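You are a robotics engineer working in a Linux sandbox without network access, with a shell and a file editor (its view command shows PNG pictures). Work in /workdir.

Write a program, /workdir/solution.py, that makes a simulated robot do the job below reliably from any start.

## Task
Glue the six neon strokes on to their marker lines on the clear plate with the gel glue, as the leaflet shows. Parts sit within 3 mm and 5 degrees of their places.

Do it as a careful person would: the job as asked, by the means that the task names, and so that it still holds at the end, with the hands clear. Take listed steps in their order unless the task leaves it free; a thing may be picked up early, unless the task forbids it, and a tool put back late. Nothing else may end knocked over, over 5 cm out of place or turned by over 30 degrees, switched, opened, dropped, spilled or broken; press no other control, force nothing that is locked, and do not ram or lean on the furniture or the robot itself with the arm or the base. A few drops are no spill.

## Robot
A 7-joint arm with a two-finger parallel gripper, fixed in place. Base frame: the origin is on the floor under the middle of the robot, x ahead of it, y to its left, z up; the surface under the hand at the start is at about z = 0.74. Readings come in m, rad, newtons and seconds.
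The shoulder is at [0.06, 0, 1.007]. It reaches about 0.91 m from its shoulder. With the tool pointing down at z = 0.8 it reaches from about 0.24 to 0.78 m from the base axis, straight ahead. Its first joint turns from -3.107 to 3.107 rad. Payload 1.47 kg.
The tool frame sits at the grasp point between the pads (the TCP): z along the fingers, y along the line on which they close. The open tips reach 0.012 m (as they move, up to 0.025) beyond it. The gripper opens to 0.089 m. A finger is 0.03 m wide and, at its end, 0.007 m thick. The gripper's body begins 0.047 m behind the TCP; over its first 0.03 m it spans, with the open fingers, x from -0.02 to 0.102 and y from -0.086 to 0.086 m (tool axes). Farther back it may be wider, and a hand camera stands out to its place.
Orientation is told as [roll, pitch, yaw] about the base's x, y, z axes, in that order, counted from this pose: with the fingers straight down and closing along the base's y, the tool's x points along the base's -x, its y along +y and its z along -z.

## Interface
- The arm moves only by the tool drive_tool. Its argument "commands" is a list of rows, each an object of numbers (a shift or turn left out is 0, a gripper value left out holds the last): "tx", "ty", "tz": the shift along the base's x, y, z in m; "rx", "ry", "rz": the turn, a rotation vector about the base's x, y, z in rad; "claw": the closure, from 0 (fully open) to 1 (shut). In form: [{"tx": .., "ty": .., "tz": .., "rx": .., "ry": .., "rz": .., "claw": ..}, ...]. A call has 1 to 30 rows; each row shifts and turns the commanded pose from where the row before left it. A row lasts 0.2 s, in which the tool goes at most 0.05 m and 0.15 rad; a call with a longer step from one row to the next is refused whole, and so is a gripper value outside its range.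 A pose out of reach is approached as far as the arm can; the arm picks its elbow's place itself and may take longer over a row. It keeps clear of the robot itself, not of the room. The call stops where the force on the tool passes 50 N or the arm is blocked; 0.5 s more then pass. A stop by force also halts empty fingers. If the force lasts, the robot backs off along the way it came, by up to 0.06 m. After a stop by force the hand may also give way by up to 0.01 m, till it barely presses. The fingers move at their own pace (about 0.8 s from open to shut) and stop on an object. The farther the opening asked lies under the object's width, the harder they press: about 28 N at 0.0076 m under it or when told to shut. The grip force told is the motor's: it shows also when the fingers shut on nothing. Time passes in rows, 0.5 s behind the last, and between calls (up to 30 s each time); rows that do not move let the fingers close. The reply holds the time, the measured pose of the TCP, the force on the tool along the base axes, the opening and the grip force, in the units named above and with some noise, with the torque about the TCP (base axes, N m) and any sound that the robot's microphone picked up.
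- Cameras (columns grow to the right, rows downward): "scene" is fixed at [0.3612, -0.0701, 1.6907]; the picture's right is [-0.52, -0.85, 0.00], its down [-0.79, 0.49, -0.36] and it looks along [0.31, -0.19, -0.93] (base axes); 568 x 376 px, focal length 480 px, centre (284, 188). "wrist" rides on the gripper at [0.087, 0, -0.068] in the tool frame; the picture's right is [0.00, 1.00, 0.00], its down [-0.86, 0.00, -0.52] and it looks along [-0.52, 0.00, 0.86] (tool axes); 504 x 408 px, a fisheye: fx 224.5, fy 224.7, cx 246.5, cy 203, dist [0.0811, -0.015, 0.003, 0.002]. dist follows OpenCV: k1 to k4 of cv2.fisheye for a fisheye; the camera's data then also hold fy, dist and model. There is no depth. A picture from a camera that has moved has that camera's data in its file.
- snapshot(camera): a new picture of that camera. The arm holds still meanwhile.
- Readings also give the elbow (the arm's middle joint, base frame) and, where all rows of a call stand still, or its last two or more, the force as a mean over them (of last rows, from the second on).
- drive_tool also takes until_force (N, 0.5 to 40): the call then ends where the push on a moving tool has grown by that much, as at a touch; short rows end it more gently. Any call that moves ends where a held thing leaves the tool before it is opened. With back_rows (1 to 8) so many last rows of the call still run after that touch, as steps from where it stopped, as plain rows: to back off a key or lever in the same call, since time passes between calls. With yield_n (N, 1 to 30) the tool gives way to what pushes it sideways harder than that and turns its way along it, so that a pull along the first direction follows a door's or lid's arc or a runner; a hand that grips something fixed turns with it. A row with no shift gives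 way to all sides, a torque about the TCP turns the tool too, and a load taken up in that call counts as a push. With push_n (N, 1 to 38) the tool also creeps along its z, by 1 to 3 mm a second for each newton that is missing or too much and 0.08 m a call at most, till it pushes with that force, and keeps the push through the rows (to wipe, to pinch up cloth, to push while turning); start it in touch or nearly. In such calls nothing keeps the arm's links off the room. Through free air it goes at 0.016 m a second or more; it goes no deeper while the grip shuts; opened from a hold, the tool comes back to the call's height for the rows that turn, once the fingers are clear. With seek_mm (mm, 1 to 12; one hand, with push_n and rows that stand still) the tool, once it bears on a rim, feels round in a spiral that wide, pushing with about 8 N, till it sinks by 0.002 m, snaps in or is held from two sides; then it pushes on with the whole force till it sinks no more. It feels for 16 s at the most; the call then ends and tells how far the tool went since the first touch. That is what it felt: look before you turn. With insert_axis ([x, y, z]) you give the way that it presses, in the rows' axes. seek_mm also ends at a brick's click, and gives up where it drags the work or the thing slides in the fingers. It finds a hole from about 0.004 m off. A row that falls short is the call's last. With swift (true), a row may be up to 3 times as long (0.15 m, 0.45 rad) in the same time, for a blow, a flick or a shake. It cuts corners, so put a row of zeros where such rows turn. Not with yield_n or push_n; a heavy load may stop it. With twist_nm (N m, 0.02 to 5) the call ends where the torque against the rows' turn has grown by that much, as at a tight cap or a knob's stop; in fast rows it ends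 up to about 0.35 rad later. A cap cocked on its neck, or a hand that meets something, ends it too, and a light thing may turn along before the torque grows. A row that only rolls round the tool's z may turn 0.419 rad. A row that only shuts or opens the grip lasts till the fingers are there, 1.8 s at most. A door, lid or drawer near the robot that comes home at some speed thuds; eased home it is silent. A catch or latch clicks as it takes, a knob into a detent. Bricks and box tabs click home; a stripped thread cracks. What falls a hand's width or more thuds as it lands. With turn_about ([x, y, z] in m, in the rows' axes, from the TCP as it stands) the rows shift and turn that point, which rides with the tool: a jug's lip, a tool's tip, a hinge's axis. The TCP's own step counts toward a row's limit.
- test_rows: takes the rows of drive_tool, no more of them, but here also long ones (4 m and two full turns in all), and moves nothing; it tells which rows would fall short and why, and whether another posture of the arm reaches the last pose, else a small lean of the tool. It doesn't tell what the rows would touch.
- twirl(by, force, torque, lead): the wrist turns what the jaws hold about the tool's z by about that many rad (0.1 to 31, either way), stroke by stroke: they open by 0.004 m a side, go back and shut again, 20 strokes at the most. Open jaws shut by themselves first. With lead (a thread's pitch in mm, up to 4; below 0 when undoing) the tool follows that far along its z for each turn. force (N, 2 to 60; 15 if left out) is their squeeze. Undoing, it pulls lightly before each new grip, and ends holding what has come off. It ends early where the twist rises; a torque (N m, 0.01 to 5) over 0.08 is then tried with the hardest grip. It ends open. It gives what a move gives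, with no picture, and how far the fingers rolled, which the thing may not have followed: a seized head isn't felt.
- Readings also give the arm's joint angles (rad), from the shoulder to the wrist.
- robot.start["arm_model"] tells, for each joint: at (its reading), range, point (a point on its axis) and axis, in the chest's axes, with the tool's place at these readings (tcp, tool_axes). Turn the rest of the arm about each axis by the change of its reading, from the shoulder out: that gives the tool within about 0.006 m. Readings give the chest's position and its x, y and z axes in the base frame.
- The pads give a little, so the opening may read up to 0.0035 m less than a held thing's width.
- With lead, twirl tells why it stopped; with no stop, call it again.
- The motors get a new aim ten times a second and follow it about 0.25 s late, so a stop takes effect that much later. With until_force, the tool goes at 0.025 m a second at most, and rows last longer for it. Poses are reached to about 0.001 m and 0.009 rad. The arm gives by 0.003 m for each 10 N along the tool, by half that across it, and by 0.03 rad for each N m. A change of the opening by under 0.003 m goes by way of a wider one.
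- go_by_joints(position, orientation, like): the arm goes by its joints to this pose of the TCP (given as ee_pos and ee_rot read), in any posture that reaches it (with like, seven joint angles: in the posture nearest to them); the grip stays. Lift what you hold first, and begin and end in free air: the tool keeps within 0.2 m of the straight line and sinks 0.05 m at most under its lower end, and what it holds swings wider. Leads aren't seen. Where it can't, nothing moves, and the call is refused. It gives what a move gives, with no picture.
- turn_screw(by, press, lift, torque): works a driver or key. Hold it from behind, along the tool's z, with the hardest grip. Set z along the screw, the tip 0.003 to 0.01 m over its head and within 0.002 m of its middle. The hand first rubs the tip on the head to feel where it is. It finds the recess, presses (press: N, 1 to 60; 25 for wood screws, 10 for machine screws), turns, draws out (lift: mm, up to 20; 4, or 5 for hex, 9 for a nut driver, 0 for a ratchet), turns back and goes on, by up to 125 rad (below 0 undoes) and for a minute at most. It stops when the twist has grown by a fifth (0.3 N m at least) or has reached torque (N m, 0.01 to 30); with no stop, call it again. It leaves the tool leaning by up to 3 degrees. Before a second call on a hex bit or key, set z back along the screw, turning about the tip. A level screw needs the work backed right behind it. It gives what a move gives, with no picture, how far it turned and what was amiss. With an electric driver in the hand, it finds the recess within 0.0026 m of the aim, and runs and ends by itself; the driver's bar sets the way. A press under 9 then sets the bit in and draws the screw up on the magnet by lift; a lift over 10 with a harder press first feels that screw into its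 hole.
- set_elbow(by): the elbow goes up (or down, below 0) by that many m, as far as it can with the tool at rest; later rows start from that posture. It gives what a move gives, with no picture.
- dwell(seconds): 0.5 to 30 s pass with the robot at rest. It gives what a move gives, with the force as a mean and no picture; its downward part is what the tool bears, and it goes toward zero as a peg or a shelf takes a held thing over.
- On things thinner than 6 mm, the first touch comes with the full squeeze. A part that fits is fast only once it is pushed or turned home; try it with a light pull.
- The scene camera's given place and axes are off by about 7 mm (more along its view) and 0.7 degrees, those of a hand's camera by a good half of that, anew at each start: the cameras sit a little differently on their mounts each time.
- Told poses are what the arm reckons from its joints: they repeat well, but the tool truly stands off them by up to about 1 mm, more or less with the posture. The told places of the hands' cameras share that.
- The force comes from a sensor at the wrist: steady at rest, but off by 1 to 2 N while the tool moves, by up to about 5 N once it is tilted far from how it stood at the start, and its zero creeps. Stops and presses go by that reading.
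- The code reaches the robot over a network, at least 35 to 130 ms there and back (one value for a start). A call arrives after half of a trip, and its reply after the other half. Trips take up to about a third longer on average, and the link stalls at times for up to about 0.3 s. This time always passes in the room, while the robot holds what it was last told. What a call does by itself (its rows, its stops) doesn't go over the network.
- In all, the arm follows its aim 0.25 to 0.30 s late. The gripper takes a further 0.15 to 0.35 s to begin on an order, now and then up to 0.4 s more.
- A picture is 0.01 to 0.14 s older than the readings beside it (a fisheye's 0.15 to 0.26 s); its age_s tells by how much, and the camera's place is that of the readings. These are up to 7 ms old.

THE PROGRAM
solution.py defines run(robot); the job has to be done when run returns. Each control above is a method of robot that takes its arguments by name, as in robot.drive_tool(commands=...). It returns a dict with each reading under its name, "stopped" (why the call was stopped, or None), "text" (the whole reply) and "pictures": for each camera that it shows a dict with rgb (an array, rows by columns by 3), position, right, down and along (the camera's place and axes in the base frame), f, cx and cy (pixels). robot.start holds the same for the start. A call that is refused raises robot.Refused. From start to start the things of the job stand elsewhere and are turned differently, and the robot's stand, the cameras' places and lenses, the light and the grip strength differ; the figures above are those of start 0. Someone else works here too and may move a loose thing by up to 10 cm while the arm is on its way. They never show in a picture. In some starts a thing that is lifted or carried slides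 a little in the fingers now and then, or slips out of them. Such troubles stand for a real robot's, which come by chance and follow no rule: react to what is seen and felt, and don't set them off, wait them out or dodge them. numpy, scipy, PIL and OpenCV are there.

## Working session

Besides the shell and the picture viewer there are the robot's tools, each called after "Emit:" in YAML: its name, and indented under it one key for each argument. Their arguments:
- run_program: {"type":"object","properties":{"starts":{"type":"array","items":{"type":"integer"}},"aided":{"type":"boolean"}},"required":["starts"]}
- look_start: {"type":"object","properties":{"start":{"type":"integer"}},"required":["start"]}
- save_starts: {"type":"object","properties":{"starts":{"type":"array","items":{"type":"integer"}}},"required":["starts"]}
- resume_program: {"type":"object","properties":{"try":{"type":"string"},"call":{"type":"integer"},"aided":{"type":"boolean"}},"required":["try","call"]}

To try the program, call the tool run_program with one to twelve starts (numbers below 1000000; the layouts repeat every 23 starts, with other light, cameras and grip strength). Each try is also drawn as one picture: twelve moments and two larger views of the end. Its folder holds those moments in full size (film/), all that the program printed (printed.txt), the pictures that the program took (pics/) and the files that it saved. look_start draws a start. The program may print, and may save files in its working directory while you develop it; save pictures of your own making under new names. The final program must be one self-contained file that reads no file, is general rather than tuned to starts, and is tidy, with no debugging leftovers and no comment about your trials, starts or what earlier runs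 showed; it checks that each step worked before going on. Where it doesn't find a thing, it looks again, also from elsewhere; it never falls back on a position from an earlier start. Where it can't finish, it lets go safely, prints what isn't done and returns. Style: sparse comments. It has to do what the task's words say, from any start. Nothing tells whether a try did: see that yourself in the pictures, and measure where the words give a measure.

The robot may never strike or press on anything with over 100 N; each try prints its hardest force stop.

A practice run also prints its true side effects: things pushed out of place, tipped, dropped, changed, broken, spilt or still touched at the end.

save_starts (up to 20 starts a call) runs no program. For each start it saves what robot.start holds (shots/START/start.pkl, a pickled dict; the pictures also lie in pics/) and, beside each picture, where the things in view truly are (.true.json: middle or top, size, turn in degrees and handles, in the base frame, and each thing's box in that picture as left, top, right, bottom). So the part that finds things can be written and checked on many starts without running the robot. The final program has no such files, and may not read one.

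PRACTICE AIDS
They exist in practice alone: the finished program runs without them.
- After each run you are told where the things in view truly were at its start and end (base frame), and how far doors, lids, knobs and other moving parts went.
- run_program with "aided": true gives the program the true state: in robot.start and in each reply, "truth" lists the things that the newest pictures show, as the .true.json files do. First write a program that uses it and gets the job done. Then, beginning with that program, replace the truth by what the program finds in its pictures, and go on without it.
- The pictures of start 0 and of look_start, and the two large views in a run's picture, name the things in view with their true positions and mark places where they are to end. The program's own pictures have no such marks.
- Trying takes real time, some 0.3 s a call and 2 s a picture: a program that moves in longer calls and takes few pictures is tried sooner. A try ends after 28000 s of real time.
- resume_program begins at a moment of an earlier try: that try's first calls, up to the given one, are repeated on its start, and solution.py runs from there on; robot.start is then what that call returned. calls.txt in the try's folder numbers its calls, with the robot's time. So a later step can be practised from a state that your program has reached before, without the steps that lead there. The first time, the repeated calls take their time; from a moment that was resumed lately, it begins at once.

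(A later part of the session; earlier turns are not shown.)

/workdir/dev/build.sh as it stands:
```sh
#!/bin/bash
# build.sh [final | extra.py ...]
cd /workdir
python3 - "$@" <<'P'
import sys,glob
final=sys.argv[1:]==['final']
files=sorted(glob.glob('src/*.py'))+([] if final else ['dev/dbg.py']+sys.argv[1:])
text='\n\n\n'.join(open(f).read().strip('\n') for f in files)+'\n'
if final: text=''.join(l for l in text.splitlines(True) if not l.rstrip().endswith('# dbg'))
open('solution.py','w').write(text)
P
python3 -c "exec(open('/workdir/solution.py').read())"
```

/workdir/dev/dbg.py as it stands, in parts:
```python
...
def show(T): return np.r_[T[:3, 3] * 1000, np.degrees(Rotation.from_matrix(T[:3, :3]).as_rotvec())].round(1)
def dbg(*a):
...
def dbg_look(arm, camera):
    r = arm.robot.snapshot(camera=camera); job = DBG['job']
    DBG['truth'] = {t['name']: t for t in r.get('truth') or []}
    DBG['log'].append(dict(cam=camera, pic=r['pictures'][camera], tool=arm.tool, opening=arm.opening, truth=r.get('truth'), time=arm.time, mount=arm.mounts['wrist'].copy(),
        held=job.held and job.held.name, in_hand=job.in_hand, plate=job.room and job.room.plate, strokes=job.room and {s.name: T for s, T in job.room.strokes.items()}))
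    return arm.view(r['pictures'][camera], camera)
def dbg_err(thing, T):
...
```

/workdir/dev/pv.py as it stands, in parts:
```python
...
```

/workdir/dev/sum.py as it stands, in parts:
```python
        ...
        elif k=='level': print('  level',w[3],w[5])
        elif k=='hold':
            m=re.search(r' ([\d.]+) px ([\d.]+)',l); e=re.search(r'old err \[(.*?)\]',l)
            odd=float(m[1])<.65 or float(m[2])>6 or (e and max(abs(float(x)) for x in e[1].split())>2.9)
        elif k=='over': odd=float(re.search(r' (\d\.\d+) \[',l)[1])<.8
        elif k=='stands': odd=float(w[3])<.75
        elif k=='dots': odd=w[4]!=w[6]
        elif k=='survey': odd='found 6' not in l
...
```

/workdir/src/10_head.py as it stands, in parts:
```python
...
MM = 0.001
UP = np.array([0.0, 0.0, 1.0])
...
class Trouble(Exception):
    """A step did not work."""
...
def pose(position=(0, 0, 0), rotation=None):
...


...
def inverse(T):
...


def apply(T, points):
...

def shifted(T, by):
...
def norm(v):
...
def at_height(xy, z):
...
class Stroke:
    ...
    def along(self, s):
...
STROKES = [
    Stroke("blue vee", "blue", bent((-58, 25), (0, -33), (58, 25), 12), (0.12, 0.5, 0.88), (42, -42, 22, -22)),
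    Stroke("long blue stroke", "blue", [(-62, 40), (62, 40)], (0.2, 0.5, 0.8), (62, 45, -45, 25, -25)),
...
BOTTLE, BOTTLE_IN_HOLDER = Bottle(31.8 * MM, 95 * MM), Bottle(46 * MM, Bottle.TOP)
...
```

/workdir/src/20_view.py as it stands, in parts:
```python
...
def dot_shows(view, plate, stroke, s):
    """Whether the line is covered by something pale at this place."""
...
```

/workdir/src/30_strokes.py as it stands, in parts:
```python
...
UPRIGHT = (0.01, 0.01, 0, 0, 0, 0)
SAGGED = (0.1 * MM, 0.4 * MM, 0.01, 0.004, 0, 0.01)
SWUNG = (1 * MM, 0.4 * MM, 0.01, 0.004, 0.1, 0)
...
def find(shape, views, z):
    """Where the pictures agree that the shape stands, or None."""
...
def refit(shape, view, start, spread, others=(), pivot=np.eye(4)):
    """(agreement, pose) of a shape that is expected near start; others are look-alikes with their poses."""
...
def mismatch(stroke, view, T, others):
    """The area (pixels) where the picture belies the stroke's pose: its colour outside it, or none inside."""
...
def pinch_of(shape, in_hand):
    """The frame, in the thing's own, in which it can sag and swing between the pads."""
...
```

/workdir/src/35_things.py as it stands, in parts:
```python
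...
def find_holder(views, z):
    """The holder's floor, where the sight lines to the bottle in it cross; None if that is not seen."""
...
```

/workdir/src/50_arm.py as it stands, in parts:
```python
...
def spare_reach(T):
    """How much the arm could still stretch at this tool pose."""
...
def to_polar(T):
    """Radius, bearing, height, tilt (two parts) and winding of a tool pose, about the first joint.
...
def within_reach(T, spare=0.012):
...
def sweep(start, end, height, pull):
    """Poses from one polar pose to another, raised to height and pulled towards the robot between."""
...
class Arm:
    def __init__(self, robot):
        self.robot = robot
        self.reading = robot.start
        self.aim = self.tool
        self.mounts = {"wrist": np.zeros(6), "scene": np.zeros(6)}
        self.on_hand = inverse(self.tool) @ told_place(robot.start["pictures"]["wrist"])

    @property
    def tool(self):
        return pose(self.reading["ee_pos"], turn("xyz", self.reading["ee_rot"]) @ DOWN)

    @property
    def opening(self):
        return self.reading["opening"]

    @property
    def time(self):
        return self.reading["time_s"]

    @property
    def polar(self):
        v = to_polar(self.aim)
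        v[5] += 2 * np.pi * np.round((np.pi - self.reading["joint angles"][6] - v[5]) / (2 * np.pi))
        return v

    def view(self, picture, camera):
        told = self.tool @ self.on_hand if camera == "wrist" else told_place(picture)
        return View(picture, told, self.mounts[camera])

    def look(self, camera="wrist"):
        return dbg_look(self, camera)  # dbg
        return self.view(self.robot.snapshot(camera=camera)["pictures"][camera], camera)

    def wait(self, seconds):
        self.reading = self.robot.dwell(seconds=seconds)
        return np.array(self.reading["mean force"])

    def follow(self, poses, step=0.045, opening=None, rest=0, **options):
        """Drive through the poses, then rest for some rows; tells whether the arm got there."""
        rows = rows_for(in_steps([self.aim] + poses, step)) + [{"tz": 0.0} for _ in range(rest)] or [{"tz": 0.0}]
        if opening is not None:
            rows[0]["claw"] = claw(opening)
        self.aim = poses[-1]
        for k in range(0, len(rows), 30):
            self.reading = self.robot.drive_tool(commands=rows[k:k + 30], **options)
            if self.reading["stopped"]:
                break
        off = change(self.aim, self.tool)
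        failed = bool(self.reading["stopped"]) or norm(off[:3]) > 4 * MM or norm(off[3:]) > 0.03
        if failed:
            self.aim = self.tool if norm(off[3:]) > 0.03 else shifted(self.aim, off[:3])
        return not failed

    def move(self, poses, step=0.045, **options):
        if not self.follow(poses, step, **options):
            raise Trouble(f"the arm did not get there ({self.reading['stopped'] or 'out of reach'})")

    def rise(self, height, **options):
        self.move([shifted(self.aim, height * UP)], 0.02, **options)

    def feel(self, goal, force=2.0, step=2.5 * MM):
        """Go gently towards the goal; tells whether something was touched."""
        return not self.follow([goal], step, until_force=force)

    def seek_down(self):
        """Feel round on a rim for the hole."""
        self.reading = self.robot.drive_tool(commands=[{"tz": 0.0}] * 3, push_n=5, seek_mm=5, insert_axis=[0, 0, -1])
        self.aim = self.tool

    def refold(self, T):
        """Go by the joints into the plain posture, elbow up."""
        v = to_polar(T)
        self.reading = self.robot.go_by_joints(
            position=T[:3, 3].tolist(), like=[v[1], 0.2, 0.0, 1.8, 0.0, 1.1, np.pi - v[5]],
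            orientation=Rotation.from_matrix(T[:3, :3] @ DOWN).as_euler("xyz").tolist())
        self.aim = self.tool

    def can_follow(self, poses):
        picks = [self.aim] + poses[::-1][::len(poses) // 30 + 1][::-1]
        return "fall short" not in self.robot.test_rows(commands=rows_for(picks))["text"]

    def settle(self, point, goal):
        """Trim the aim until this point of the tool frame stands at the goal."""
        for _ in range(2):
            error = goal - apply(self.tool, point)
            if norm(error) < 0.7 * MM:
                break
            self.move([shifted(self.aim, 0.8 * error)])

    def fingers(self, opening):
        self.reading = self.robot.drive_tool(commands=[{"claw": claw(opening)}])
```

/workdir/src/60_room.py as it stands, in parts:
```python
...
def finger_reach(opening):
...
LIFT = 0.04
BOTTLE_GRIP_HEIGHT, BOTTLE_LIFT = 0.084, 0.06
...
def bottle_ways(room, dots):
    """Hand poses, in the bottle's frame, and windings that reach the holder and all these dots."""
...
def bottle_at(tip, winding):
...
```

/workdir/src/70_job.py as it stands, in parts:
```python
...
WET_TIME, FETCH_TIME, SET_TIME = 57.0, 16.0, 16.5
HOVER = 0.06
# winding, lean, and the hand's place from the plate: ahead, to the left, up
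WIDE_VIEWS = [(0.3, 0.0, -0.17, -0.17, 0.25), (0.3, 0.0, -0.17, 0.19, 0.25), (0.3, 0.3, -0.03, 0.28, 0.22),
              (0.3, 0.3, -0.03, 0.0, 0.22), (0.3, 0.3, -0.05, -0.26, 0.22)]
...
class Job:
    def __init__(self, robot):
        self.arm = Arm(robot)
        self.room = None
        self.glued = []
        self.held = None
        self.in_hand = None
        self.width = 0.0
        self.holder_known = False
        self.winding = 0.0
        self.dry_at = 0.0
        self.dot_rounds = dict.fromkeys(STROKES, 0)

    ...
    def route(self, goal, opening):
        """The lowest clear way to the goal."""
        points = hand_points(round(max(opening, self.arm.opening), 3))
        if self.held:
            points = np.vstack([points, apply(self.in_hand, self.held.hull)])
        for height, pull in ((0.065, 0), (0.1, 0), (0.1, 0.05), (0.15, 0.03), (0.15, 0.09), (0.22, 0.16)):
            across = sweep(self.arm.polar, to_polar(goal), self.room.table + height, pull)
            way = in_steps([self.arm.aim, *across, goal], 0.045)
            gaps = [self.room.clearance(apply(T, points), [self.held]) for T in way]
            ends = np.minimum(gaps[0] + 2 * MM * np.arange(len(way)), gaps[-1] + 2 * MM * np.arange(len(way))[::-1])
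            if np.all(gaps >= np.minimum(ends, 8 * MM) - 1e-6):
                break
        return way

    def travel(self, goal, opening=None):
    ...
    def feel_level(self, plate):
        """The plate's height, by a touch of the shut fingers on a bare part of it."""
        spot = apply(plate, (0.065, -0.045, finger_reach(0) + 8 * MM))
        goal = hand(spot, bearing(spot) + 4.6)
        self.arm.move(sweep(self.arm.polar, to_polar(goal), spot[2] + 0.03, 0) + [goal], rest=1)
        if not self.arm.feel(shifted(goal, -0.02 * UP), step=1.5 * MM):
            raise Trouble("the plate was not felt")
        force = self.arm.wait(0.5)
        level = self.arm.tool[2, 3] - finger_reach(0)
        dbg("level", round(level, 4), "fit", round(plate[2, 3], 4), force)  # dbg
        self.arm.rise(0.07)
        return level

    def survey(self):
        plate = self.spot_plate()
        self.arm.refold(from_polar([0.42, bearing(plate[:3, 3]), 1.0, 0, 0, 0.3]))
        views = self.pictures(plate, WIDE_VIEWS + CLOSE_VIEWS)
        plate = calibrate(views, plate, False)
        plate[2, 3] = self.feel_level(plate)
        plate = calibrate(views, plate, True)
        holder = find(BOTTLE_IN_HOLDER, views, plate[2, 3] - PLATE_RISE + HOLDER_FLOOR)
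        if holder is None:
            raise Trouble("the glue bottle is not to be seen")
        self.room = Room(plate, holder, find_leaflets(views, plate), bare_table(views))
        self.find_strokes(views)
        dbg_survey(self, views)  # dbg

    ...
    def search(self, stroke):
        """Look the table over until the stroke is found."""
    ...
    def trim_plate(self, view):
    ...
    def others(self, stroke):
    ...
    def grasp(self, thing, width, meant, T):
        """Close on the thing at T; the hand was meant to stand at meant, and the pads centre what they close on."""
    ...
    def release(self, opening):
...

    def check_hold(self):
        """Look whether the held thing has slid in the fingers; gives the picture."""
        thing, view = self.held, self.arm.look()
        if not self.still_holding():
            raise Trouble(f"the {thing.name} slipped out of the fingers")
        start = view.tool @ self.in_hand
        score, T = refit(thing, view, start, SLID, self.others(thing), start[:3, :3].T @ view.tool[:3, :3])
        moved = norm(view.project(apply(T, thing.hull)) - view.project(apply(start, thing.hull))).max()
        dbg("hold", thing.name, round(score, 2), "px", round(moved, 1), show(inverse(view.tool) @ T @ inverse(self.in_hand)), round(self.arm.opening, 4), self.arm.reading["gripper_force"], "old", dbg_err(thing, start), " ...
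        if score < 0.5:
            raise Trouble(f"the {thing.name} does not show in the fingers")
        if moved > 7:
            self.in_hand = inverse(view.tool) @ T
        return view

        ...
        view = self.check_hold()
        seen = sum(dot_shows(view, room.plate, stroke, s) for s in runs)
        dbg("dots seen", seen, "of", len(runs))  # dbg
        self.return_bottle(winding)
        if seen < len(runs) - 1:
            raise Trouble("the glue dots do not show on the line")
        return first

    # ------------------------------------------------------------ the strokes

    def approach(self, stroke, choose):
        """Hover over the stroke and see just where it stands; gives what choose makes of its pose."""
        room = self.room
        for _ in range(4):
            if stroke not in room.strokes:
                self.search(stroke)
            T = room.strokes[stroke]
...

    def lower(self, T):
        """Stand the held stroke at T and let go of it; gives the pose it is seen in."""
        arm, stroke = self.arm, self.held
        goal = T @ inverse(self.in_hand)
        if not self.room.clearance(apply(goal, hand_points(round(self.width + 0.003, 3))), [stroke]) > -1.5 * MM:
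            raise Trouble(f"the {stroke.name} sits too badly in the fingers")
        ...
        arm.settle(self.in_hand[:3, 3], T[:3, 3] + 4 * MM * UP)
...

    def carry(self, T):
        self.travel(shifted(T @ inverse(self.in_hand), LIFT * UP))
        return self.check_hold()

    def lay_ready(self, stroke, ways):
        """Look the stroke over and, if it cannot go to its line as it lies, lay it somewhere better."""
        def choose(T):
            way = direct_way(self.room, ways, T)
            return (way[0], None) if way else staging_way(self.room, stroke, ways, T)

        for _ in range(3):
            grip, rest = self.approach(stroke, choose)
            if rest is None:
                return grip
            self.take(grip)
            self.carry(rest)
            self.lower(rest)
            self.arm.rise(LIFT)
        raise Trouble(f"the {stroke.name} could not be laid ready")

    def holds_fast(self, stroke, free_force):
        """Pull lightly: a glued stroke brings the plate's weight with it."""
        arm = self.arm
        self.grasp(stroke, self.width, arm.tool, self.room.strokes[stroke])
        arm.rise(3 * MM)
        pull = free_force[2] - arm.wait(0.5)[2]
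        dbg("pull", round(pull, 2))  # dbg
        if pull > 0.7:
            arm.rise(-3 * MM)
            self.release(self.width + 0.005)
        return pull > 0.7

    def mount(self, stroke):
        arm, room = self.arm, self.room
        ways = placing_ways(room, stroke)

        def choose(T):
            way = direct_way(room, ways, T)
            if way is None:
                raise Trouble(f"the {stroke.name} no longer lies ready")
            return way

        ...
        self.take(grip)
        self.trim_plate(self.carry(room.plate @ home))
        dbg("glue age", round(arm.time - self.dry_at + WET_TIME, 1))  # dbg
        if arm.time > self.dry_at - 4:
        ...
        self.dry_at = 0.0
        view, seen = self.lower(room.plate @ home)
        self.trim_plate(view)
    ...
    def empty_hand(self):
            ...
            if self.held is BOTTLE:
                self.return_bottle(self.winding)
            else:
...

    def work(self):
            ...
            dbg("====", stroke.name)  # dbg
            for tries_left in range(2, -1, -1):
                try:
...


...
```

```bash
cd /workdir; cp -r src bak/src_1223_1930; python3 - <<'P'
import re
def sub(path, old, new, n=1):
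    t=open(path).read()
    assert t.count(old)>=1, (path, old[:60])
    open(path,'w').write(t.replace(old,new) if n==0 else t.replace(old,new,n))
J='src/70_job.py'
sub('src/10_head.py','(42, -42, 22, -22)','(50, -50, 40, -40, 22, -22)')
sub('src/50_arm.py','''        if not self.follow(poses, step, **options):
            raise Trouble(f"the arm did not get there ({self.reading['stopped'] or 'out of reach'})")
''','''        if self.follow(poses, step, **options):
            return
        nearly = not self.reading["stopped"] and norm((poses[-1] - self.tool)[:3, 3]) < 0.015
        if not (nearly and self.follow(poses[-1:], step, rest=1)):
            raise Trouble(f"the arm did not get there ({self.reading['stopped'] or 'out of reach'})")
''')
sub('src/50_arm.py','''    def rise(self, height, **options):
        self.move([shifted(self.aim, height * UP)], 0.02, **options)
''','''    def rise(self, height, **options):
        self.move([shifted(self.aim, height * UP)], 0.02, **options)

    def raised(self, height):
        """The aim, raised by as much of this height as the arm can reach."""
        return next((T for T in (shifted(self.aim, h * UP) for h in np.arange(height, 0, -4 * MM))
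                     if spare_reach(T) > 0.008), self.aim)
''')
sub(J,'''        if self.held:
            points = np.vstack([points, apply(self.in_hand, self.held.hull)])
        for height, pull in ((0.065, 0), (0.1, 0), (0.1, 0.05), (0.15, 0.03), (0.15, 0.09), (0.22, 0.16)):
            across = sweep(self.arm.polar, to_polar(goal), self.room.table + height, pull)
''','''        least = 0.065
        if self.held:
            points = np.vstack([points, apply(self.in_hand, self.held.hull)])
            least = 0.07 - (self.arm.aim[:3, :3] @ self.in_hand[:3, 3])[2]
        for height, pull in ((0, 0), (0.1, 0), (0.1, 0.05), (0.15, 0.03), (0.15, 0.09), (0.22, 0.16)):
            across = sweep(self.arm.polar, to_polar(goal), self.room.table + max(height, least), pull)
''')
sub(J,"level = self.arm.tool[2, 3] - finger_reach(0)\n","level = self.arm.tool[2, 3] - finger_reach(0) + PRESSED\n")
sub(J,"HOVER = 0.06\n","HOVER = 0.06\nPRESSED = 0.7 * MM  # by how much a gentle touch reads low\n")
sub(J,"holder = find(BOTTLE_IN_HOLDER, views,","holder = find_holder(views,")
sub(J,"        self.holder_known = False\n","")
t=open(J).read()
a=t.index("    def check_hold(self):"); b=t.index("    # ------------------------------------------------------------ the strokes")
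t=t[:a]+'''    @property
    def held_at(self):
        return self.arm.tool @ self.in_hand

    def still_holding(self):
        if self.arm.opening < self.width - 4.5 * MM:
            self.held = None
        return self.held is not None

    def look_at_held(self):
        name = self.held.name
        if not self.still_holding():
            raise Trouble(f"the {name} slipped out of the fingers")
        return self.arm.look()

    # ------------------------------------------------------------ the glue

    def check_bottle(self):
        """Look how the bottle sits in the fingers; gives the picture."""
        view, start, pinch = self.look_at_held(), self.held_at, pinch_of(BOTTLE, self.in_hand)
        score, T = 0.0, start
        for sag, spread in ((0, SAGGED), (0.012, SAGGED), (0.024, SAGGED), (0, SWUNG), (0.02, SWUNG)):
            if score < 0.75:
                fit = refit(BOTTLE, view, start @ pose(-sag * UP), spread, pivot=pinch)
                score, T = max((score, T), fit, key=lambda f: f[0])
        dbg("hold", BOTTLE.name, round(score, 2), show(inverse(start) @ T), round(self.arm.opening, 4), "old", dbg_err(BOTTLE, start), "new", dbg_err(BOTTLE, T))  # dbg
        if score > 0.5 and norm((T - start)[:3, 3]) > 3.5 * MM:
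            self.in_hand = inverse(self.arm.tool) @ T
        return view

    def take_bottle(self, grip, winding):
        arm, room = self.arm, self.room
        standing = bottle_at(room.holder[:3, 3], winding)
        goal = standing @ grip
        self.travel(goal @ pose((0, 0, -HOVER)), 0.05)
        score, seen = refit(BOTTLE_IN_HOLDER, arm.look(), room.holder, UPRIGHT)
        dbg("holder", round(score, 2), show(inverse(room.holder) @ seen)[:2], dbg_err(BOTTLE, room.holder))  # dbg
        if score < 0.6:
            raise Trouble("the glue bottle is not in its holder")
        arm.move([goal], 0.02)
        arm.settle((0, 0, 0), goal[:3, 3])
        self.grasp(BOTTLE, 2 * BOTTLE.RADIUS, goal, standing)
        self.winding = winding
        dbg("gripped", show(inverse(goal) @ arm.tool), arm.reading["wrist_force"])  # dbg
        arm.move([arm.raised(BOTTLE_LIFT + 0.025)], 0.02, rest=1)
        self.check_bottle()
        short = room.holder[2, 3] + BOTTLE_LIFT - self.held_at[2, 3]
        if short > 4 * MM:
            arm.rise(short)

    def nozzle_at(self, tip):
        return bottle_at(tip, self.winding) @ inverse(self.in_hand)

    def return_bottle(self):
        arm, floor = self.arm, self.room.holder[:3, 3]

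        def short():
            return self.held_at[2, 3] - floor[2]

        for _ in range(3):
            self.travel(within_reach(self.nozzle_at(floor + (BOTTLE_LIFT + 0.02) * UP), 0.008))
            self.check_bottle()
            arm.move([self.nozzle_at(floor + h * UP) for h in (BOTTLE_LIFT, 0.024)], 0.02)
            arm.settle(self.in_hand[:3, 3], floor + 0.024 * UP)
            arm.feel(shifted(arm.aim, -0.028 * UP), force=3, step=5 * MM)
            dbg("returned", show(inverse(pose(floor)) @ self.held_at)[:3], arm.reading["wrist_force"])  # dbg
            if 0.011 < short() < 0.022:
                arm.seek_down()
                dbg("sought", show(inverse(pose(floor)) @ self.held_at)[:3], arm.reading["stopped"])  # dbg
            if short() < 8 * MM:
                self.release(0.05)
                arm.move([arm.aim @ pose((0, 0, -HOVER))], 0.03)
                return
            arm.rise(BOTTLE_LIFT - short())
        raise Trouble("the bottle did not go into its holder")

    def dab(self, dot):
        """Touch the nozzle to this spot; gives the time of the touch."""
        arm, over = self.arm, self.nozzle_at(dot + 0.028 * UP)
        arm.move([shifted(arm.aim, (over[2, 3] - arm.aim[2, 3]) * UP), over, shifted(over, -0.01 * UP)], 0.025)
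        touched = arm.feel(shifted(over, -0.024 * UP), step=5 * MM)
        if not touched:
            arm.settle(self.in_hand[:3, 3], dot + 4 * MM * UP)
            touched = arm.feel(shifted(arm.aim, -0.012 * UP))
        dbg("dot", show(inverse(pose(dot)) @ self.held_at)[:3], arm.reading["wrist_force"])  # dbg
        if not (touched and self.still_holding()):
            raise Trouble("the nozzle did not touch the plate")
        sag = self.held_at[2, 3] + PRESSED - dot[2]
        if abs(sag) > 1.5 * MM:
            self.in_hand = self.in_hand @ pose(-sag * UP)
        return arm.time

    def dot_glue(self, stroke, next_winding):
        """Dot the stroke's line and put the bottle back; gives the time of the first dot."""
        arm, room = self.arm, self.room
        runs = stroke.dots + (0, 7, -7)[self.dot_rounds[stroke] % 3] * MM

        def dots():
            return apply(room.plate @ stroke.home, at_height(stroke.along(runs)[0], 0))

        grip, winding = min(islice(bottle_ways(room, dots()), 4), default=(None, None),
                            key=lambda way: abs(way[1] % (2 * np.pi) - next_winding) + 10 * abs(way[1]))
        if grip is None:
            raise Trouble("the glue bottle is out of reach")
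        self.take_bottle(grip, winding)
        self.travel(self.nozzle_at(dots()[0] + LIFT * UP))
        self.trim_plate(self.check_bottle())
        self.dot_rounds[stroke] += 1
        first = min(self.dab(dot) for dot in dots())
        arm.move([shifted(arm.aim, 0.03 * UP), within_reach(self.nozzle_at(dots().mean(0) + 0.05 * UP))], 0.025, rest=1)
        view = self.check_bottle()
        seen = sum(dot_shows(view, room.plate, stroke, s) for s in runs)
        dbg("dots seen", seen, "of", len(runs))  # dbg
        self.return_bottle()
        if seen < len(runs) - 1:
            raise Trouble("the glue dots do not show on the line")
        return first

'''+t[b:]
a=t.index("    def lower(self, T):"); b=t.index("    def lay_ready(")
t=t[:a]+'''    def carry(self, T):
        """Bring the held stroke over T; gives a picture, and whether the stroke still sits as it was taken."""
        stroke = self.held
        self.travel(within_reach(shifted(T @ inverse(self.in_hand), HOVER * UP)))
        view = self.look_at_held()
        area = mismatch(stroke, view, self.held_at, self.others(stroke))
        dbg("carry", stroke.name, area, round(self.arm.opening, 4), dbg_err(stroke, self.held_at))  # dbg
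        return view, area < (100 if stroke.straight else 1200)

    def lower(self, T, allowed_sag):
        """Stand the held stroke at T and let go of it; gives a picture and the pose it is seen in."""
        arm, stroke = self.arm, self.held
        goal = T @ inverse(self.in_hand)
        arm.move([shifted(goal, max(LIFT, allowed_sag) * UP)], 0.02)
        touched = arm.feel(shifted(goal, 3.5 * MM * UP), step=5 * MM)
        if not touched:
            arm.settle(self.in_hand[:3, 3], T[:3, 3] + 3.5 * MM * UP)
            touched = arm.feel(shifted(arm.aim, -8 * MM * UP), step=1.5 * MM)
        sag = arm.tool[2, 3] + PRESSED - goal[2, 3]
        dbg("down", show(inverse(T) @ self.held_at), arm.reading["wrist_force"])  # dbg
        if not (touched and sag < allowed_sag and self.still_holding()):
            raise Trouble(f"the {stroke.name} did not touch down as it should")
        if sag > 2.5 * MM:
            # Held loosely, it gives in the fingers and comes level on the ground.
            arm.fingers(self.width - 2 * MM)
            arm.feel(shifted(arm.aim, -sag * UP), force=20, step=4 * MM)
            dbg("levelled", round(sag * 1000, 1), show(inverse(T) @ self.held_at), arm.reading["wrist_force"])  # dbg
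        self.release(self.width + 0.005)
        self.room.strokes[stroke] = T
        view = arm.look()
        score, seen = refit(stroke, view, T, (0.003, 0.003, 0, 0, 0, 0.1), self.others(stroke))
        dbg("stands", round(score, 2), show(inverse(T) @ seen)[[0, 1, 5]], dbg_err(stroke, seen))  # dbg
        self.room.strokes[stroke] = seen
        return view, seen

    def set_aside(self, T):
        self.carry(T)
        self.lower(T, HOVER)
        self.arm.rise(LIFT)

'''+t[b:]
open(J,'w').write(t)
sub(J,'''            self.carry(rest)
            self.lower(rest)
            self.arm.rise(LIFT)
        raise''','''            self.set_aside(rest)
        raise''')
sub(J,'''        self.carry(rest)
        self.lower(rest)
''','''        self.set_aside(rest)
''')
sub(J,'''        self.trim_plate(self.carry(room.plate @ home))
''','''        view, seated = self.carry(room.plate @ home)
        self.trim_plate(view)
        if not seated:
            raise Trouble(f"the {stroke.name} has slid in the fingers")
''')
sub(J,"view, seen = self.lower(room.plate @ home)","view, seen = self.lower(room.plate @ home, 0.012)")
sub(J,"self.return_bottle(self.winding)","self.return_bottle()")
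sub(J,"range(2, -1, -1)","range(5, -1, -1)")
sub('dev/dbg.py',"tool=arm.tool, opening","tool=arm.tool, told=arm.view(r['pictures'][camera], camera).told, opening")
S='dev/sum.py'
t=open(S).read()
a=t.index("        elif k=='hold':"); b=t.index("        elif k=='over'")
t=t[:a]+'''        elif k=='hold':
            e=re.search(r'old err \\[(.*?)\\]',l); m=re.search(r'\\[(.*?)\\]',l)
            odd=float(w[5])<.7 or abs(float(m[1].split()[2]))>3.4 or (e and max(abs(float(x)) for x in e[1].split())>2.9)
        elif k=='carry':
            e=re.search(r'err \\[(.*?)\\]',l); odd=int(re.search(r' (\\d+) 0\\.',l)[1])>60 or (e and max(abs(float(x)) for x in e[1].split())>2.4)
'''+t[b:]
open(S,'w').write(t)
P
grep -n "feel_level" -A14 src/70_job.py | head -30; dev/build.sh && echo built
```

```text
100:    def feel_level(self, plate):
101-        """The plate's height, by a touch of the shut fingers on a bare part of it."""
102-        spot = apply(plate, (0.065, -0.045, finger_reach(0) + 8 * MM))
103-        goal = hand(spot, bearing(spot) + 4.6)
104-        self.arm.move(sweep(self.arm.polar, to_polar(goal), spot[2] + 0.03, 0) + [goal], rest=1)
105-        if not self.arm.feel(shifted(goal, -0.02 * UP), step=1.5 * MM):
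106-            raise Trouble("the plate was not felt")
107-        force = self.arm.wait(0.5)
108-        level = self.arm.tool[2, 3] - finger_reach(0) + PRESSED
109-        dbg("level", round(level, 4), "fit", round(plate[2, 3], 4), force)  # dbg
110-        self.arm.rise(0.07)
111-        return level
112-
113-    def survey(self):
114-        plate = self.spot_plate()
--
118:        plate[2, 3] = self.feel_level(plate)
119-        plate = calibrate(views, plate, True)
120-        holder = find_holder(views, plate[2, 3] - PLATE_RISE + HOLDER_FLOOR)
121-        if holder is None:
122-            raise Trouble("the glue bottle is not to be seen")
123-        self.room = Room(plate, holder, find_leaflets(views, plate), bare_table(views))
124-        self.find_strokes(views)
125-        dbg_survey(self, views)  # dbg
126-
127-    def find_strokes(self, views):
128-        for stroke in self.loose:
129-            T = find(stroke, views, self.room.table)
130-            self.room.strokes.pop(stroke, None)
131-            if T is not None:
built
```

Emit:
run_program:
  starts: [4,11,8,13]
  aided: true

```text
start 4: the program ran to its end; ended at 675 s after 473 calls; force stops 0; side effects: none; picture: runs/023_start4/film.png
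truly, at the start (base frame, m): blue neon vee middle [0.64, 0.157, 0.748], turned -96.0 degrees; long blue neon stroke middle [0.408, 0.112, 0.748], turned -98.0 degrees; short green neon stroke middle [0.431, -0.224, 0.748], turned 68.0 degrees; long green neon stroke middle [0.405, -0.057, 0.748], turned 64.0 degrees; orange neon curl middle [0.723, 0.171, 0.748], turned -25.0 degrees; pink neon hook middle [0.736, -0.055, 0.748], turned 91.0 degrees; marked clear plate middle [0.57, -0.08, 0.745], turned -90.0 degrees; gel glue bottle middle [0.685, -0.275, 0.8], turned -90.0 degrees
truly, at the end (base frame, m): blue neon vee middle [0.568, -0.079, 0.755], turned -90.0 degrees; long blue neon stroke middle [0.611, -0.08, 0.755], turned -90.0 degrees; short green neon stroke middle [0.516, -0.08, 0.756], turned 90.0 degrees; long green neon stroke middle [0.488, -0.08, 0.755], turned 90.0 degrees; orange neon curl middle [0.629, -0.021, 0.755], turned -90.0 degrees; pink neon hook middle [0.638, -0.116, 0.755], turned -90.0 degrees; marked clear plate middle [0.57, -0.08, 0.745], turned -90.0 degrees; gel glue bottle middle [0.686, -0.275, 0.8], turned -87.0 degrees; cocktail sign leaflet middle [0.869, -0.08, 0.873], turned -90.0 degrees
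the arm did not get there (stopped in row 9: the held thing left the tool; the commanded pose is now the measured one); trying again
the glue is too old; trying again

start 11: the program ran to its end; ended at 1125 s after 884 calls; force stops 0; side effects: none; picture: runs/023_start11/film.png
truly, at the start (base frame, m): blue neon vee middle [0.623, 0.076, 0.748], turned 177.0 degrees; long blue neon stroke middle [0.391, -0.084, 0.748], turned 133.0 degrees; short green neon stroke middle [0.565, -0.36, 0.748], turned 75.0 degrees; long green neon stroke middle [0.462, -0.282, 0.748], turned 33.0 degrees; orange neon curl middle [0.751, 0.152, 0.748], turned 84.0 degrees; pink neon hook middle [0.654, -0.275, 0.748], turned -178.0 degrees; gel glue bottle middle [0.735, -0.325, 0.8], turned -90.0 degrees; marked clear plate middle [0.62, -0.13, 0.745], turned -90.0 degrees
truly, at the end (base frame, m): blue neon vee middle [0.619, -0.13, 0.755], turned -90.0 degrees; long blue neon stroke middle [0.66, -0.13, 0.756], turned 90.0 degrees; short green neon stroke middle [0.577, -0.258, 0.744], turned 70.0 degrees; long green neon stroke middle [0.462, -0.282, 0.748], turned 33.0 degrees; orange neon curl middle [0.751, 0.152, 0.748], turned 84.0 degrees; pink neon hook middle [0.654, -0.275, 0.748], turned -178.0 degrees; marked clear plate middle [0.621, -0.13, 0.745], turned -90.0 degrees; gel glue bottle middle [0.735, -0.324, 0.8], turned -88.0 degrees; cocktail sign leaflet middle [0.873, -0.212, 0.873], turned -89.0 degrees
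the arm did not get there (stopped in row 10: the held thing left the tool; the commanded pose is now the measured one); trying again
the short green stroke no longer lies ready; trying again
the short green stroke could not be approached; trying again
the short green stroke could not be approached; trying again
the short green stroke could not be approached; trying again
not done: the short green stroke could not be approached

start 8: the program ran to its end; ended at 125 s after 97 calls; force stops 0; side effects: none; picture: runs/023_start8/film.png
truly, at the start (base frame, m): blue neon vee middle [0.623, 0.117, 0.748], turned 107.0 degrees; long blue neon stroke middle [0.507, 0.149, 0.748], turned 120.0 degrees; short green neon stroke middle [0.696, 0.02, 0.748], turned 118.0 degrees; long green neon stroke middle [0.61, -0.318, 0.748], turned 130.0 degrees; orange neon curl middle [0.775, 0.124, 0.748], turned 85.0 degrees; pink neon hook middle [0.526, -0.319, 0.748], turned -35.0 degrees; new module middle [0.57, 0.325, 0.749], turned -84.0 degrees
truly, at the end (base frame, m): blue neon vee middle [0.623, 0.117, 0.748], turned 107.0 degrees; long blue neon stroke middle [0.507, 0.149, 0.748], turned 120.0 degrees; short green neon stroke middle [0.696, 0.02, 0.748], turned 118.0 degrees; long green neon stroke middle [0.61, -0.318, 0.748], turned 130.0 degrees; orange neon curl middle [0.775, 0.124, 0.748], turned 85.0 degrees; pink neon hook middle [0.526, -0.319, 0.748], turned -35.0 degrees; cocktail sign leaflet middle [0.912, -0.206, 0.873], turned -88.0 degrees; gel glue bottle middle [0.6, -0.139, 0.76], turned 121.0 degrees; marked clear plate middle [0.62, -0.13, 0.745], turned -90.0 degrees; green neon reel middle [0.895, -0.575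, 0.758], turned -84.0 degrees
the arm did not get there (out of reach); trying again
the arm did not get there (stopped in row 7: the held thing left the tool; the commanded pose is now the measured one); trying again
the glue bottle is not in its holder; trying again
the glue bottle is not in its holder; trying again
the glue bottle is not in its holder; trying again
not done: the glue bottle is not in its holder

start 13: the program ran to its end; ended at 593 s after 389 calls; force stops 0; side effects: none; picture: runs/023_start13/film.png
truly, at the start (base frame, m): blue neon vee middle [0.502, 0.131, 0.748], turned -166.0 degrees; long blue neon stroke middle [0.334, -0.067, 0.748], turned 22.0 degrees; short green neon stroke middle [0.727, -0.283, 0.748], turned -148.0 degrees; long green neon stroke middle [0.499, -0.398, 0.748], turned 27.0 degrees; orange neon curl middle [0.59, -0.015, 0.748], turned -38.0 degrees; pink neon hook middle [0.371, -0.22, 0.748], turned -85.0 degrees; new module middle [0.52, 0.275, 0.749], turned -84.0 degrees; scrap tray middle [0.645, 0.235, 0.752], turned -90.0 degrees
truly, at the end (base frame, m): blue neon vee middle [0.568, -0.18, 0.755], turned -90.0 degrees; long blue neon stroke middle [0.61, -0.181, 0.755], turned 90.0 degrees; short green neon stroke middle [0.516, -0.181, 0.755], turned -90.0 degrees; long green neon stroke middle [0.487, -0.18, 0.756], turned 90.0 degrees; orange neon curl middle [0.629, -0.123, 0.755], turned -90.0 degrees; pink neon hook middle [0.638, -0.217, 0.756], turned -90.0 degrees; marked clear plate middle [0.57, -0.18, 0.745], turned -90.0 degrees; gel glue bottle middle [0.685, -0.376, 0.8], turned -93.0 degrees; cocktail sign leaflet middle [0.869, -0.18, 0.873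], turned -90.0 degrees
```

```bash
cd /workdir; python3 dev/sum.py 23; tail -n 32 runs/023_start8/out.txt | cut -c1-330
```

```text
# 023_start4
  level 0.7471 0.746
  blue vee    age 37.7 off [-1. 0.2 -0.4] TRUE [0. 1. 0.] 0.0 tilt 0 pull 2.18
  long blue   age 35.9 off [ 0. 0.3 -0.5] TRUE [1. 0. 0.] 0.0 tilt 1 pull 2.5
    !  263.4 p33 hold glue bottle 0.82 [ 0. -0.3 -4. -0.4 0. 0. ] 0.0255 old err [-0.3 1. 3.6] tilt 0 new err [-0.2 1.1 -0.4] tilt 0
  short gree  age 30.9 off [ 0.7 0. -0.6] TRUE [ 1. -1. 1.] 180.0 tilt 1 pull 2.51
    !  366.9 p44 carry long green stroke 48 0.008 err [ 0. -0.2 5.9] -1 tilt 8
    !  372.6 p44 levelled 11.0 [-0.8 0.2 0.8 0.3 -0.2 -0.2] [-0.8, -0.9, 3.1]
  long green  age 29.3 off [-1.3 -0. -0.2] TRUE [1. 0. 0.] 180.0 tilt 0 pull 2.88
    !  455.6 p53 TROUBLE the arm did not get there (stopped in row 9: the held thing left the tool; the commanded pose is now the measured one) 
    !  493.6 p62 TROUBLE the glue is too old 
  orange cur  age 74.6 age 28.3 off [-0.8 -0.7 0. ] TRUE [-1.4 0. 0. ] 0.0 tilt 0 pull 2.32
    !  593.1 p76 over pink hook 0.79 [-1.9 0.7 -1. ] err [-0.8 -0.5 0.1] -1 tilt 0 cost 0.0
    !  648.4 p84 stands 0.35 [ 0.4 -1.2 0.4] err [-1. -0.9 0.1] 1 tilt 0
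  pink hook   age 33.0 off [ 0.4 -1.2 0.4] TRUE [0. 0.6 0. ] 0.0 tilt 0 pull 2.57
# 023_start8
  level 0.7471 0.7466
    !  83.3 p13 TROUBLE the arm did not get there (out of reach) 
    !  86.8 p15 TROUBLE the arm did not get there (stopped in row 7: the held thing left the tool; the commanded pose is now the measured one) 
    !  96.3 p19 TROUBLE the glue bottle is not in its holder 
    !  105.6 p23 TROUBLE the glue bottle is not in its holder 
    !  115.2 p27 TROUBLE the glue bottle is not in its holder 
    !  124.7 p31 TROUBLE the glue bottle is not in its holder 
  blue vee   
# 023_start11
  level 0.7469 0.7459
  blue vee    age 38.9 off [0.3 0.2 0.2] TRUE [0. 0. 0.] 0.0 tilt 0 pull 2.27
  long blue   age 32.3 off [ 1.7 -0.6 -0.1] TRUE [0. 0. 1.] 180.0 tilt 0 pull 2.35
    !  250.4 p30 hold glue bottle 0.93 [-0. -0.2 -3.8 -0.1 -0. 0. ] 0.0257 old err [ 0.7 -0.4 3.6] tilt 0 new err [ 0.6 -0.4 -0.2] tilt 0
    !  296.2 p34 TROUBLE the arm did not get there (stopped in row 10: the held thing left the tool; the commanded pose is now the measured one) 
    !  345.0 p51 TROUBLE the short green stroke no longer lies ready 
    !  352.8 p54 over short green stroke 0.0 [ 6.5 12.5 0.5] err [ 9.2 -4.1 3.9] 1 tilt 90 cost 2.17
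    !  411.5 p70 over short green stroke 0.06 [-6.3 -0.7 2.1] err [-2.5 0.2 3.9] 1 tilt 90 cost 2.17
    !  436.9 p76 over short green stroke 0.0 [ -4.3 -10.3 0.6] err [ 9. -3.7 3.9] 1 tilt 90 cost 2.17
    !  496.4 p92 over short green stroke 0.06 [-4.9 2.6 2. ] err [-2.3 0.5 3.9] 1 tilt 90 cost 2.17
    !  496.4 p92 TROUBLE the short green stroke could not be approached 
    !  528.1 p100 over short green stroke 0.04 [ -2.5 -10.6 2.6] err [ 9.2 -3.5 3.9] 3 tilt 90 cost 1.27
    !  588.3 p116 over short green stroke 0.01 [ 6. 12.1 0.8] err [ 9.3 -3.5 3.9] 3 tilt 90 cost 2.17
    !  649.4 p132 over short green stroke 0.04 [ -3.9 -14.6 1. ] err [ 8.6 -3.7 3.9] 2 tilt 90 cost 2.17
    !  675.1 p138 over short green stroke 0.02 [ -4.2 -11.4 1.5] err [ 9.2 -3.5 3.9] 3 tilt 90 cost 2.17
    !  675.1 p138 TROUBLE the short green stroke could not be approached 
  short gree 
# 023_start13
  level 0.7471 0.7473
  blue vee    age 39.0 off [ 0.6 -0.2 -0.1] TRUE [0. 0. 0.] 0.0 tilt 0 pull 2.12
  long blue   age 38.4 off [ 0.8 -0.4 -0.2] TRUE [ 0. -1. 0.] 180.0 tilt 1 pull 2.48
  short gree  age 31.1 off [-1.1 0.8 0. ] TRUE [ 1. -1. 0.] 0.0 tilt 0 pull 2.05
  long green  age 29.9 off [-0.5 -1.3 -0.1] TRUE [0. 0. 1.] 180.0 tilt 0 pull 2.47
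  orange cur  age 28.7 off [-0.4 -0. 3.5] TRUE [-0.4 0. 0. ] 0.0 tilt 0 pull 2.36
  pink hook   age 36.0 off [-0.3 0.1 0.3] TRUE [0. 0.6 1. ] 0.0 tilt 0 pull 2.32
  43.8 p9 level 0.7471 fit 0.7466 [-0.15  0.15  0.57]
  45.3 p9 survey [ 620.3 -129.9  747.1    0.     0.   -90. ] found 6 leaflets [[804.3, -197.9, 2.0], [812.3, 454.1, -1.0]] mount [ 0.83  4.55  4.44 -1.98 -0.18  4.15]
  45.3 p9 ==== blue vee
  57.7 p10 over blue vee 1.0 [-0.5  1.   0.1] err [-0.5 -0.8  0.1] -0 tilt 0 cost 0.0
  61.6 p11 holder 0.95 [-0.6 -0.5] err [0.4 0.  0.6] tilt 0
  66.2 p11 gripped [ 0.1 -0.1  0.5 -0.2  0.1 -0.1] [0.2, 0.5, 1.3]
  68.0 p12 hold glue bottle 0.96 [-0.  -0.1  0.2 -0.1  0.   0. ] 0.0255 old err [ 0.2 -0.2 -0.4] tilt 0 new err [ 0.2 -0.2 -0.2] tilt 0
  71.0 p13 hold glue bottle 0.94 [-0.   0.   0.2 -0.2 -0.   0. ] 0.0255 old err [ 0.8  0.4 -0.3] tilt 0 new err [ 0.8  0.5 -0.1] tilt 0
  71.0 p13 plate 138 [ 0.2 -0.1  0. ]
  75.0 p13 dot [-0.3 -0.5 -0.1] [0.8, 0.2, 1.5]
  80.3 p13 dot [ 0.5  0.8 -0.2] [0.6, 0.3, 1.8]
  83.3 p13 TROUBLE the arm did not get there (out of reach) | w: [0.2011, -0.069, 1.2599] joints allow a turn about the tool's z of: [6.283, -0.873] chest position: [-0.0004, -0.0001, 1.0071] chest axes: [[1.0, 0.0, 0.0004], [0.0, 1.0, 0.0], [-0.0004, 0.0, 1.0]]
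  86.8 p15 TROUBLE the arm did not get there (stopped in row 7: the held thing left the tool; the commanded pose is now the measured one) | ion: [-0.0001, -0.0002, 1.0071] chest axes: [[1.0, -0.0001, 0.0], [0.0001, 1.0, 0.0001], [0.0, -0.0001, 1.0]] stopped in row 7: the held thing left the tool; the commanded pose is now the me
  92.2 p18 over blue vee 1.0 [ 0.4 -0.4 -0.5] err [-0.3 -0.3  0.1] -1 tilt 0 cost 0.0
  96.3 p19 holder 0.0 [0. 0.] err [ 135.4 -186.    40.6] tilt 90
  96.3 p19 TROUBLE the glue bottle is not in its holder | 6] elbow: [0.259, -0.1199, 1.1929] joints allow a turn about the tool's z of: [6.283, -0.698] chest position: [-0.0001, -0.0001, 1.0071] chest axes: [[1.0, 0.0, 0.0], [0.0, 1.0, 0.0], [0.0, 0.0, 1.0]]
 101.6 p22 over blue vee 1.0 [0.2 0.2 0.5] err [-0.5 -0.1  0.1] -0 tilt 0 cost 0.0
 105.6 p23 holder 0.0 [0. 0.] err [ 135.4 -186.    40.6] tilt 90
 105.6 p23 TROUBLE the glue bottle is not in its holder | 55] elbow: [0.2599, -0.12, 1.1918] joints allow a turn about the tool's z of: [6.283, -0.698] chest position: [-0.0001, -0.0001, 1.0071] chest axes: [[1.0, 0.0, 0.0], [0.0, 1.0, 0.0], [0.0, 0.0, 1.0]]
 111.1 p26 over blue vee 1.0 [-0.4  0.2  0.1] err [-0.6 -0.6  0.1] -0 tilt 0 cost 0.0
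 115.2 p27 holder 0.0 [0. 0.] err [ 135.4 -186.    40.6] tilt 90
 115.2 p27 TROUBLE the glue bottle is not in its holder | ] elbow: [0.2599, -0.1211, 1.1911] joints allow a turn about the tool's z of: [6.283, -0.698] chest position: [-0.0001, -0.0001, 1.0071] chest axes: [[1.0, 0.0, 0.0], [0.0, 1.0, 0.0], [0.0, 0.0, 1.0]]
 120.6 p30 over blue vee 1.0 [-0.1  0.  -0.2] err [-0.6 -0.7  0.1] -0 tilt 0 cost 0.0
 124.7 p31 holder 0.0 [0. 0.] err [ 135.4 -186.    40.6] tilt 90
 124.7 p31 TROUBLE the glue bottle is not in its holder | ] elbow: [0.2589, -0.1221, 1.1919] joints allow a turn about the tool's z of: [6.283, -0.698] chest position: [-0.0001, -0.0001, 1.0071] chest axes: [[1.0, 0.0, 0.0], [0.0, 1.0, 0.0], [0.0, 0.0, 1.0]]
```

```bash
cd /workdir; ls runs/023_start8; grep -n "" runs/023_start8/calls.txt | sed -n 52,80p | cut -c1-260; python3 dev/pv.py 023_start8 3 0.9 12 13 14 15 16 17
```

```text
calls.txt
film
film.png
log.pkl
out.txt
pics
printed.txt
solution.py
52:52 83.3 s drive_tool
53:53 83.5 s snapshot
54:54 83.6 s snapshot
55:55 84.7 s dwell
56:56 84.8 s test_rows
57:57 86.8 s drive_tool
58:58 86.9 s snapshot
59:59 87.0 s snapshot
60:60 88.1 s dwell
61:61 88.3 s test_rows
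62:62 92.2 s drive_tool
63:63 92.3 s snapshot
64:64 92.5 s test_rows
65:65 96.3 s drive_tool
66:66 96.4 s snapshot
67:67 96.5 s snapshot
68:68 96.6 s snapshot
69:69 97.8 s dwell
70:70 97.9 s test_rows
71:71 101.6 s drive_tool
72:72 101.7 s snapshot
73:73 101.8 s test_rows
74:74 105.6 s drive_tool
75:75 105.8 s snapshot
76:76 105.9 s snapshot
77:77 106.0 s snapshot
78:78 107.1 s dwell
79:79 107.3 s test_rows
80:80 111.1 s drive_tool
```

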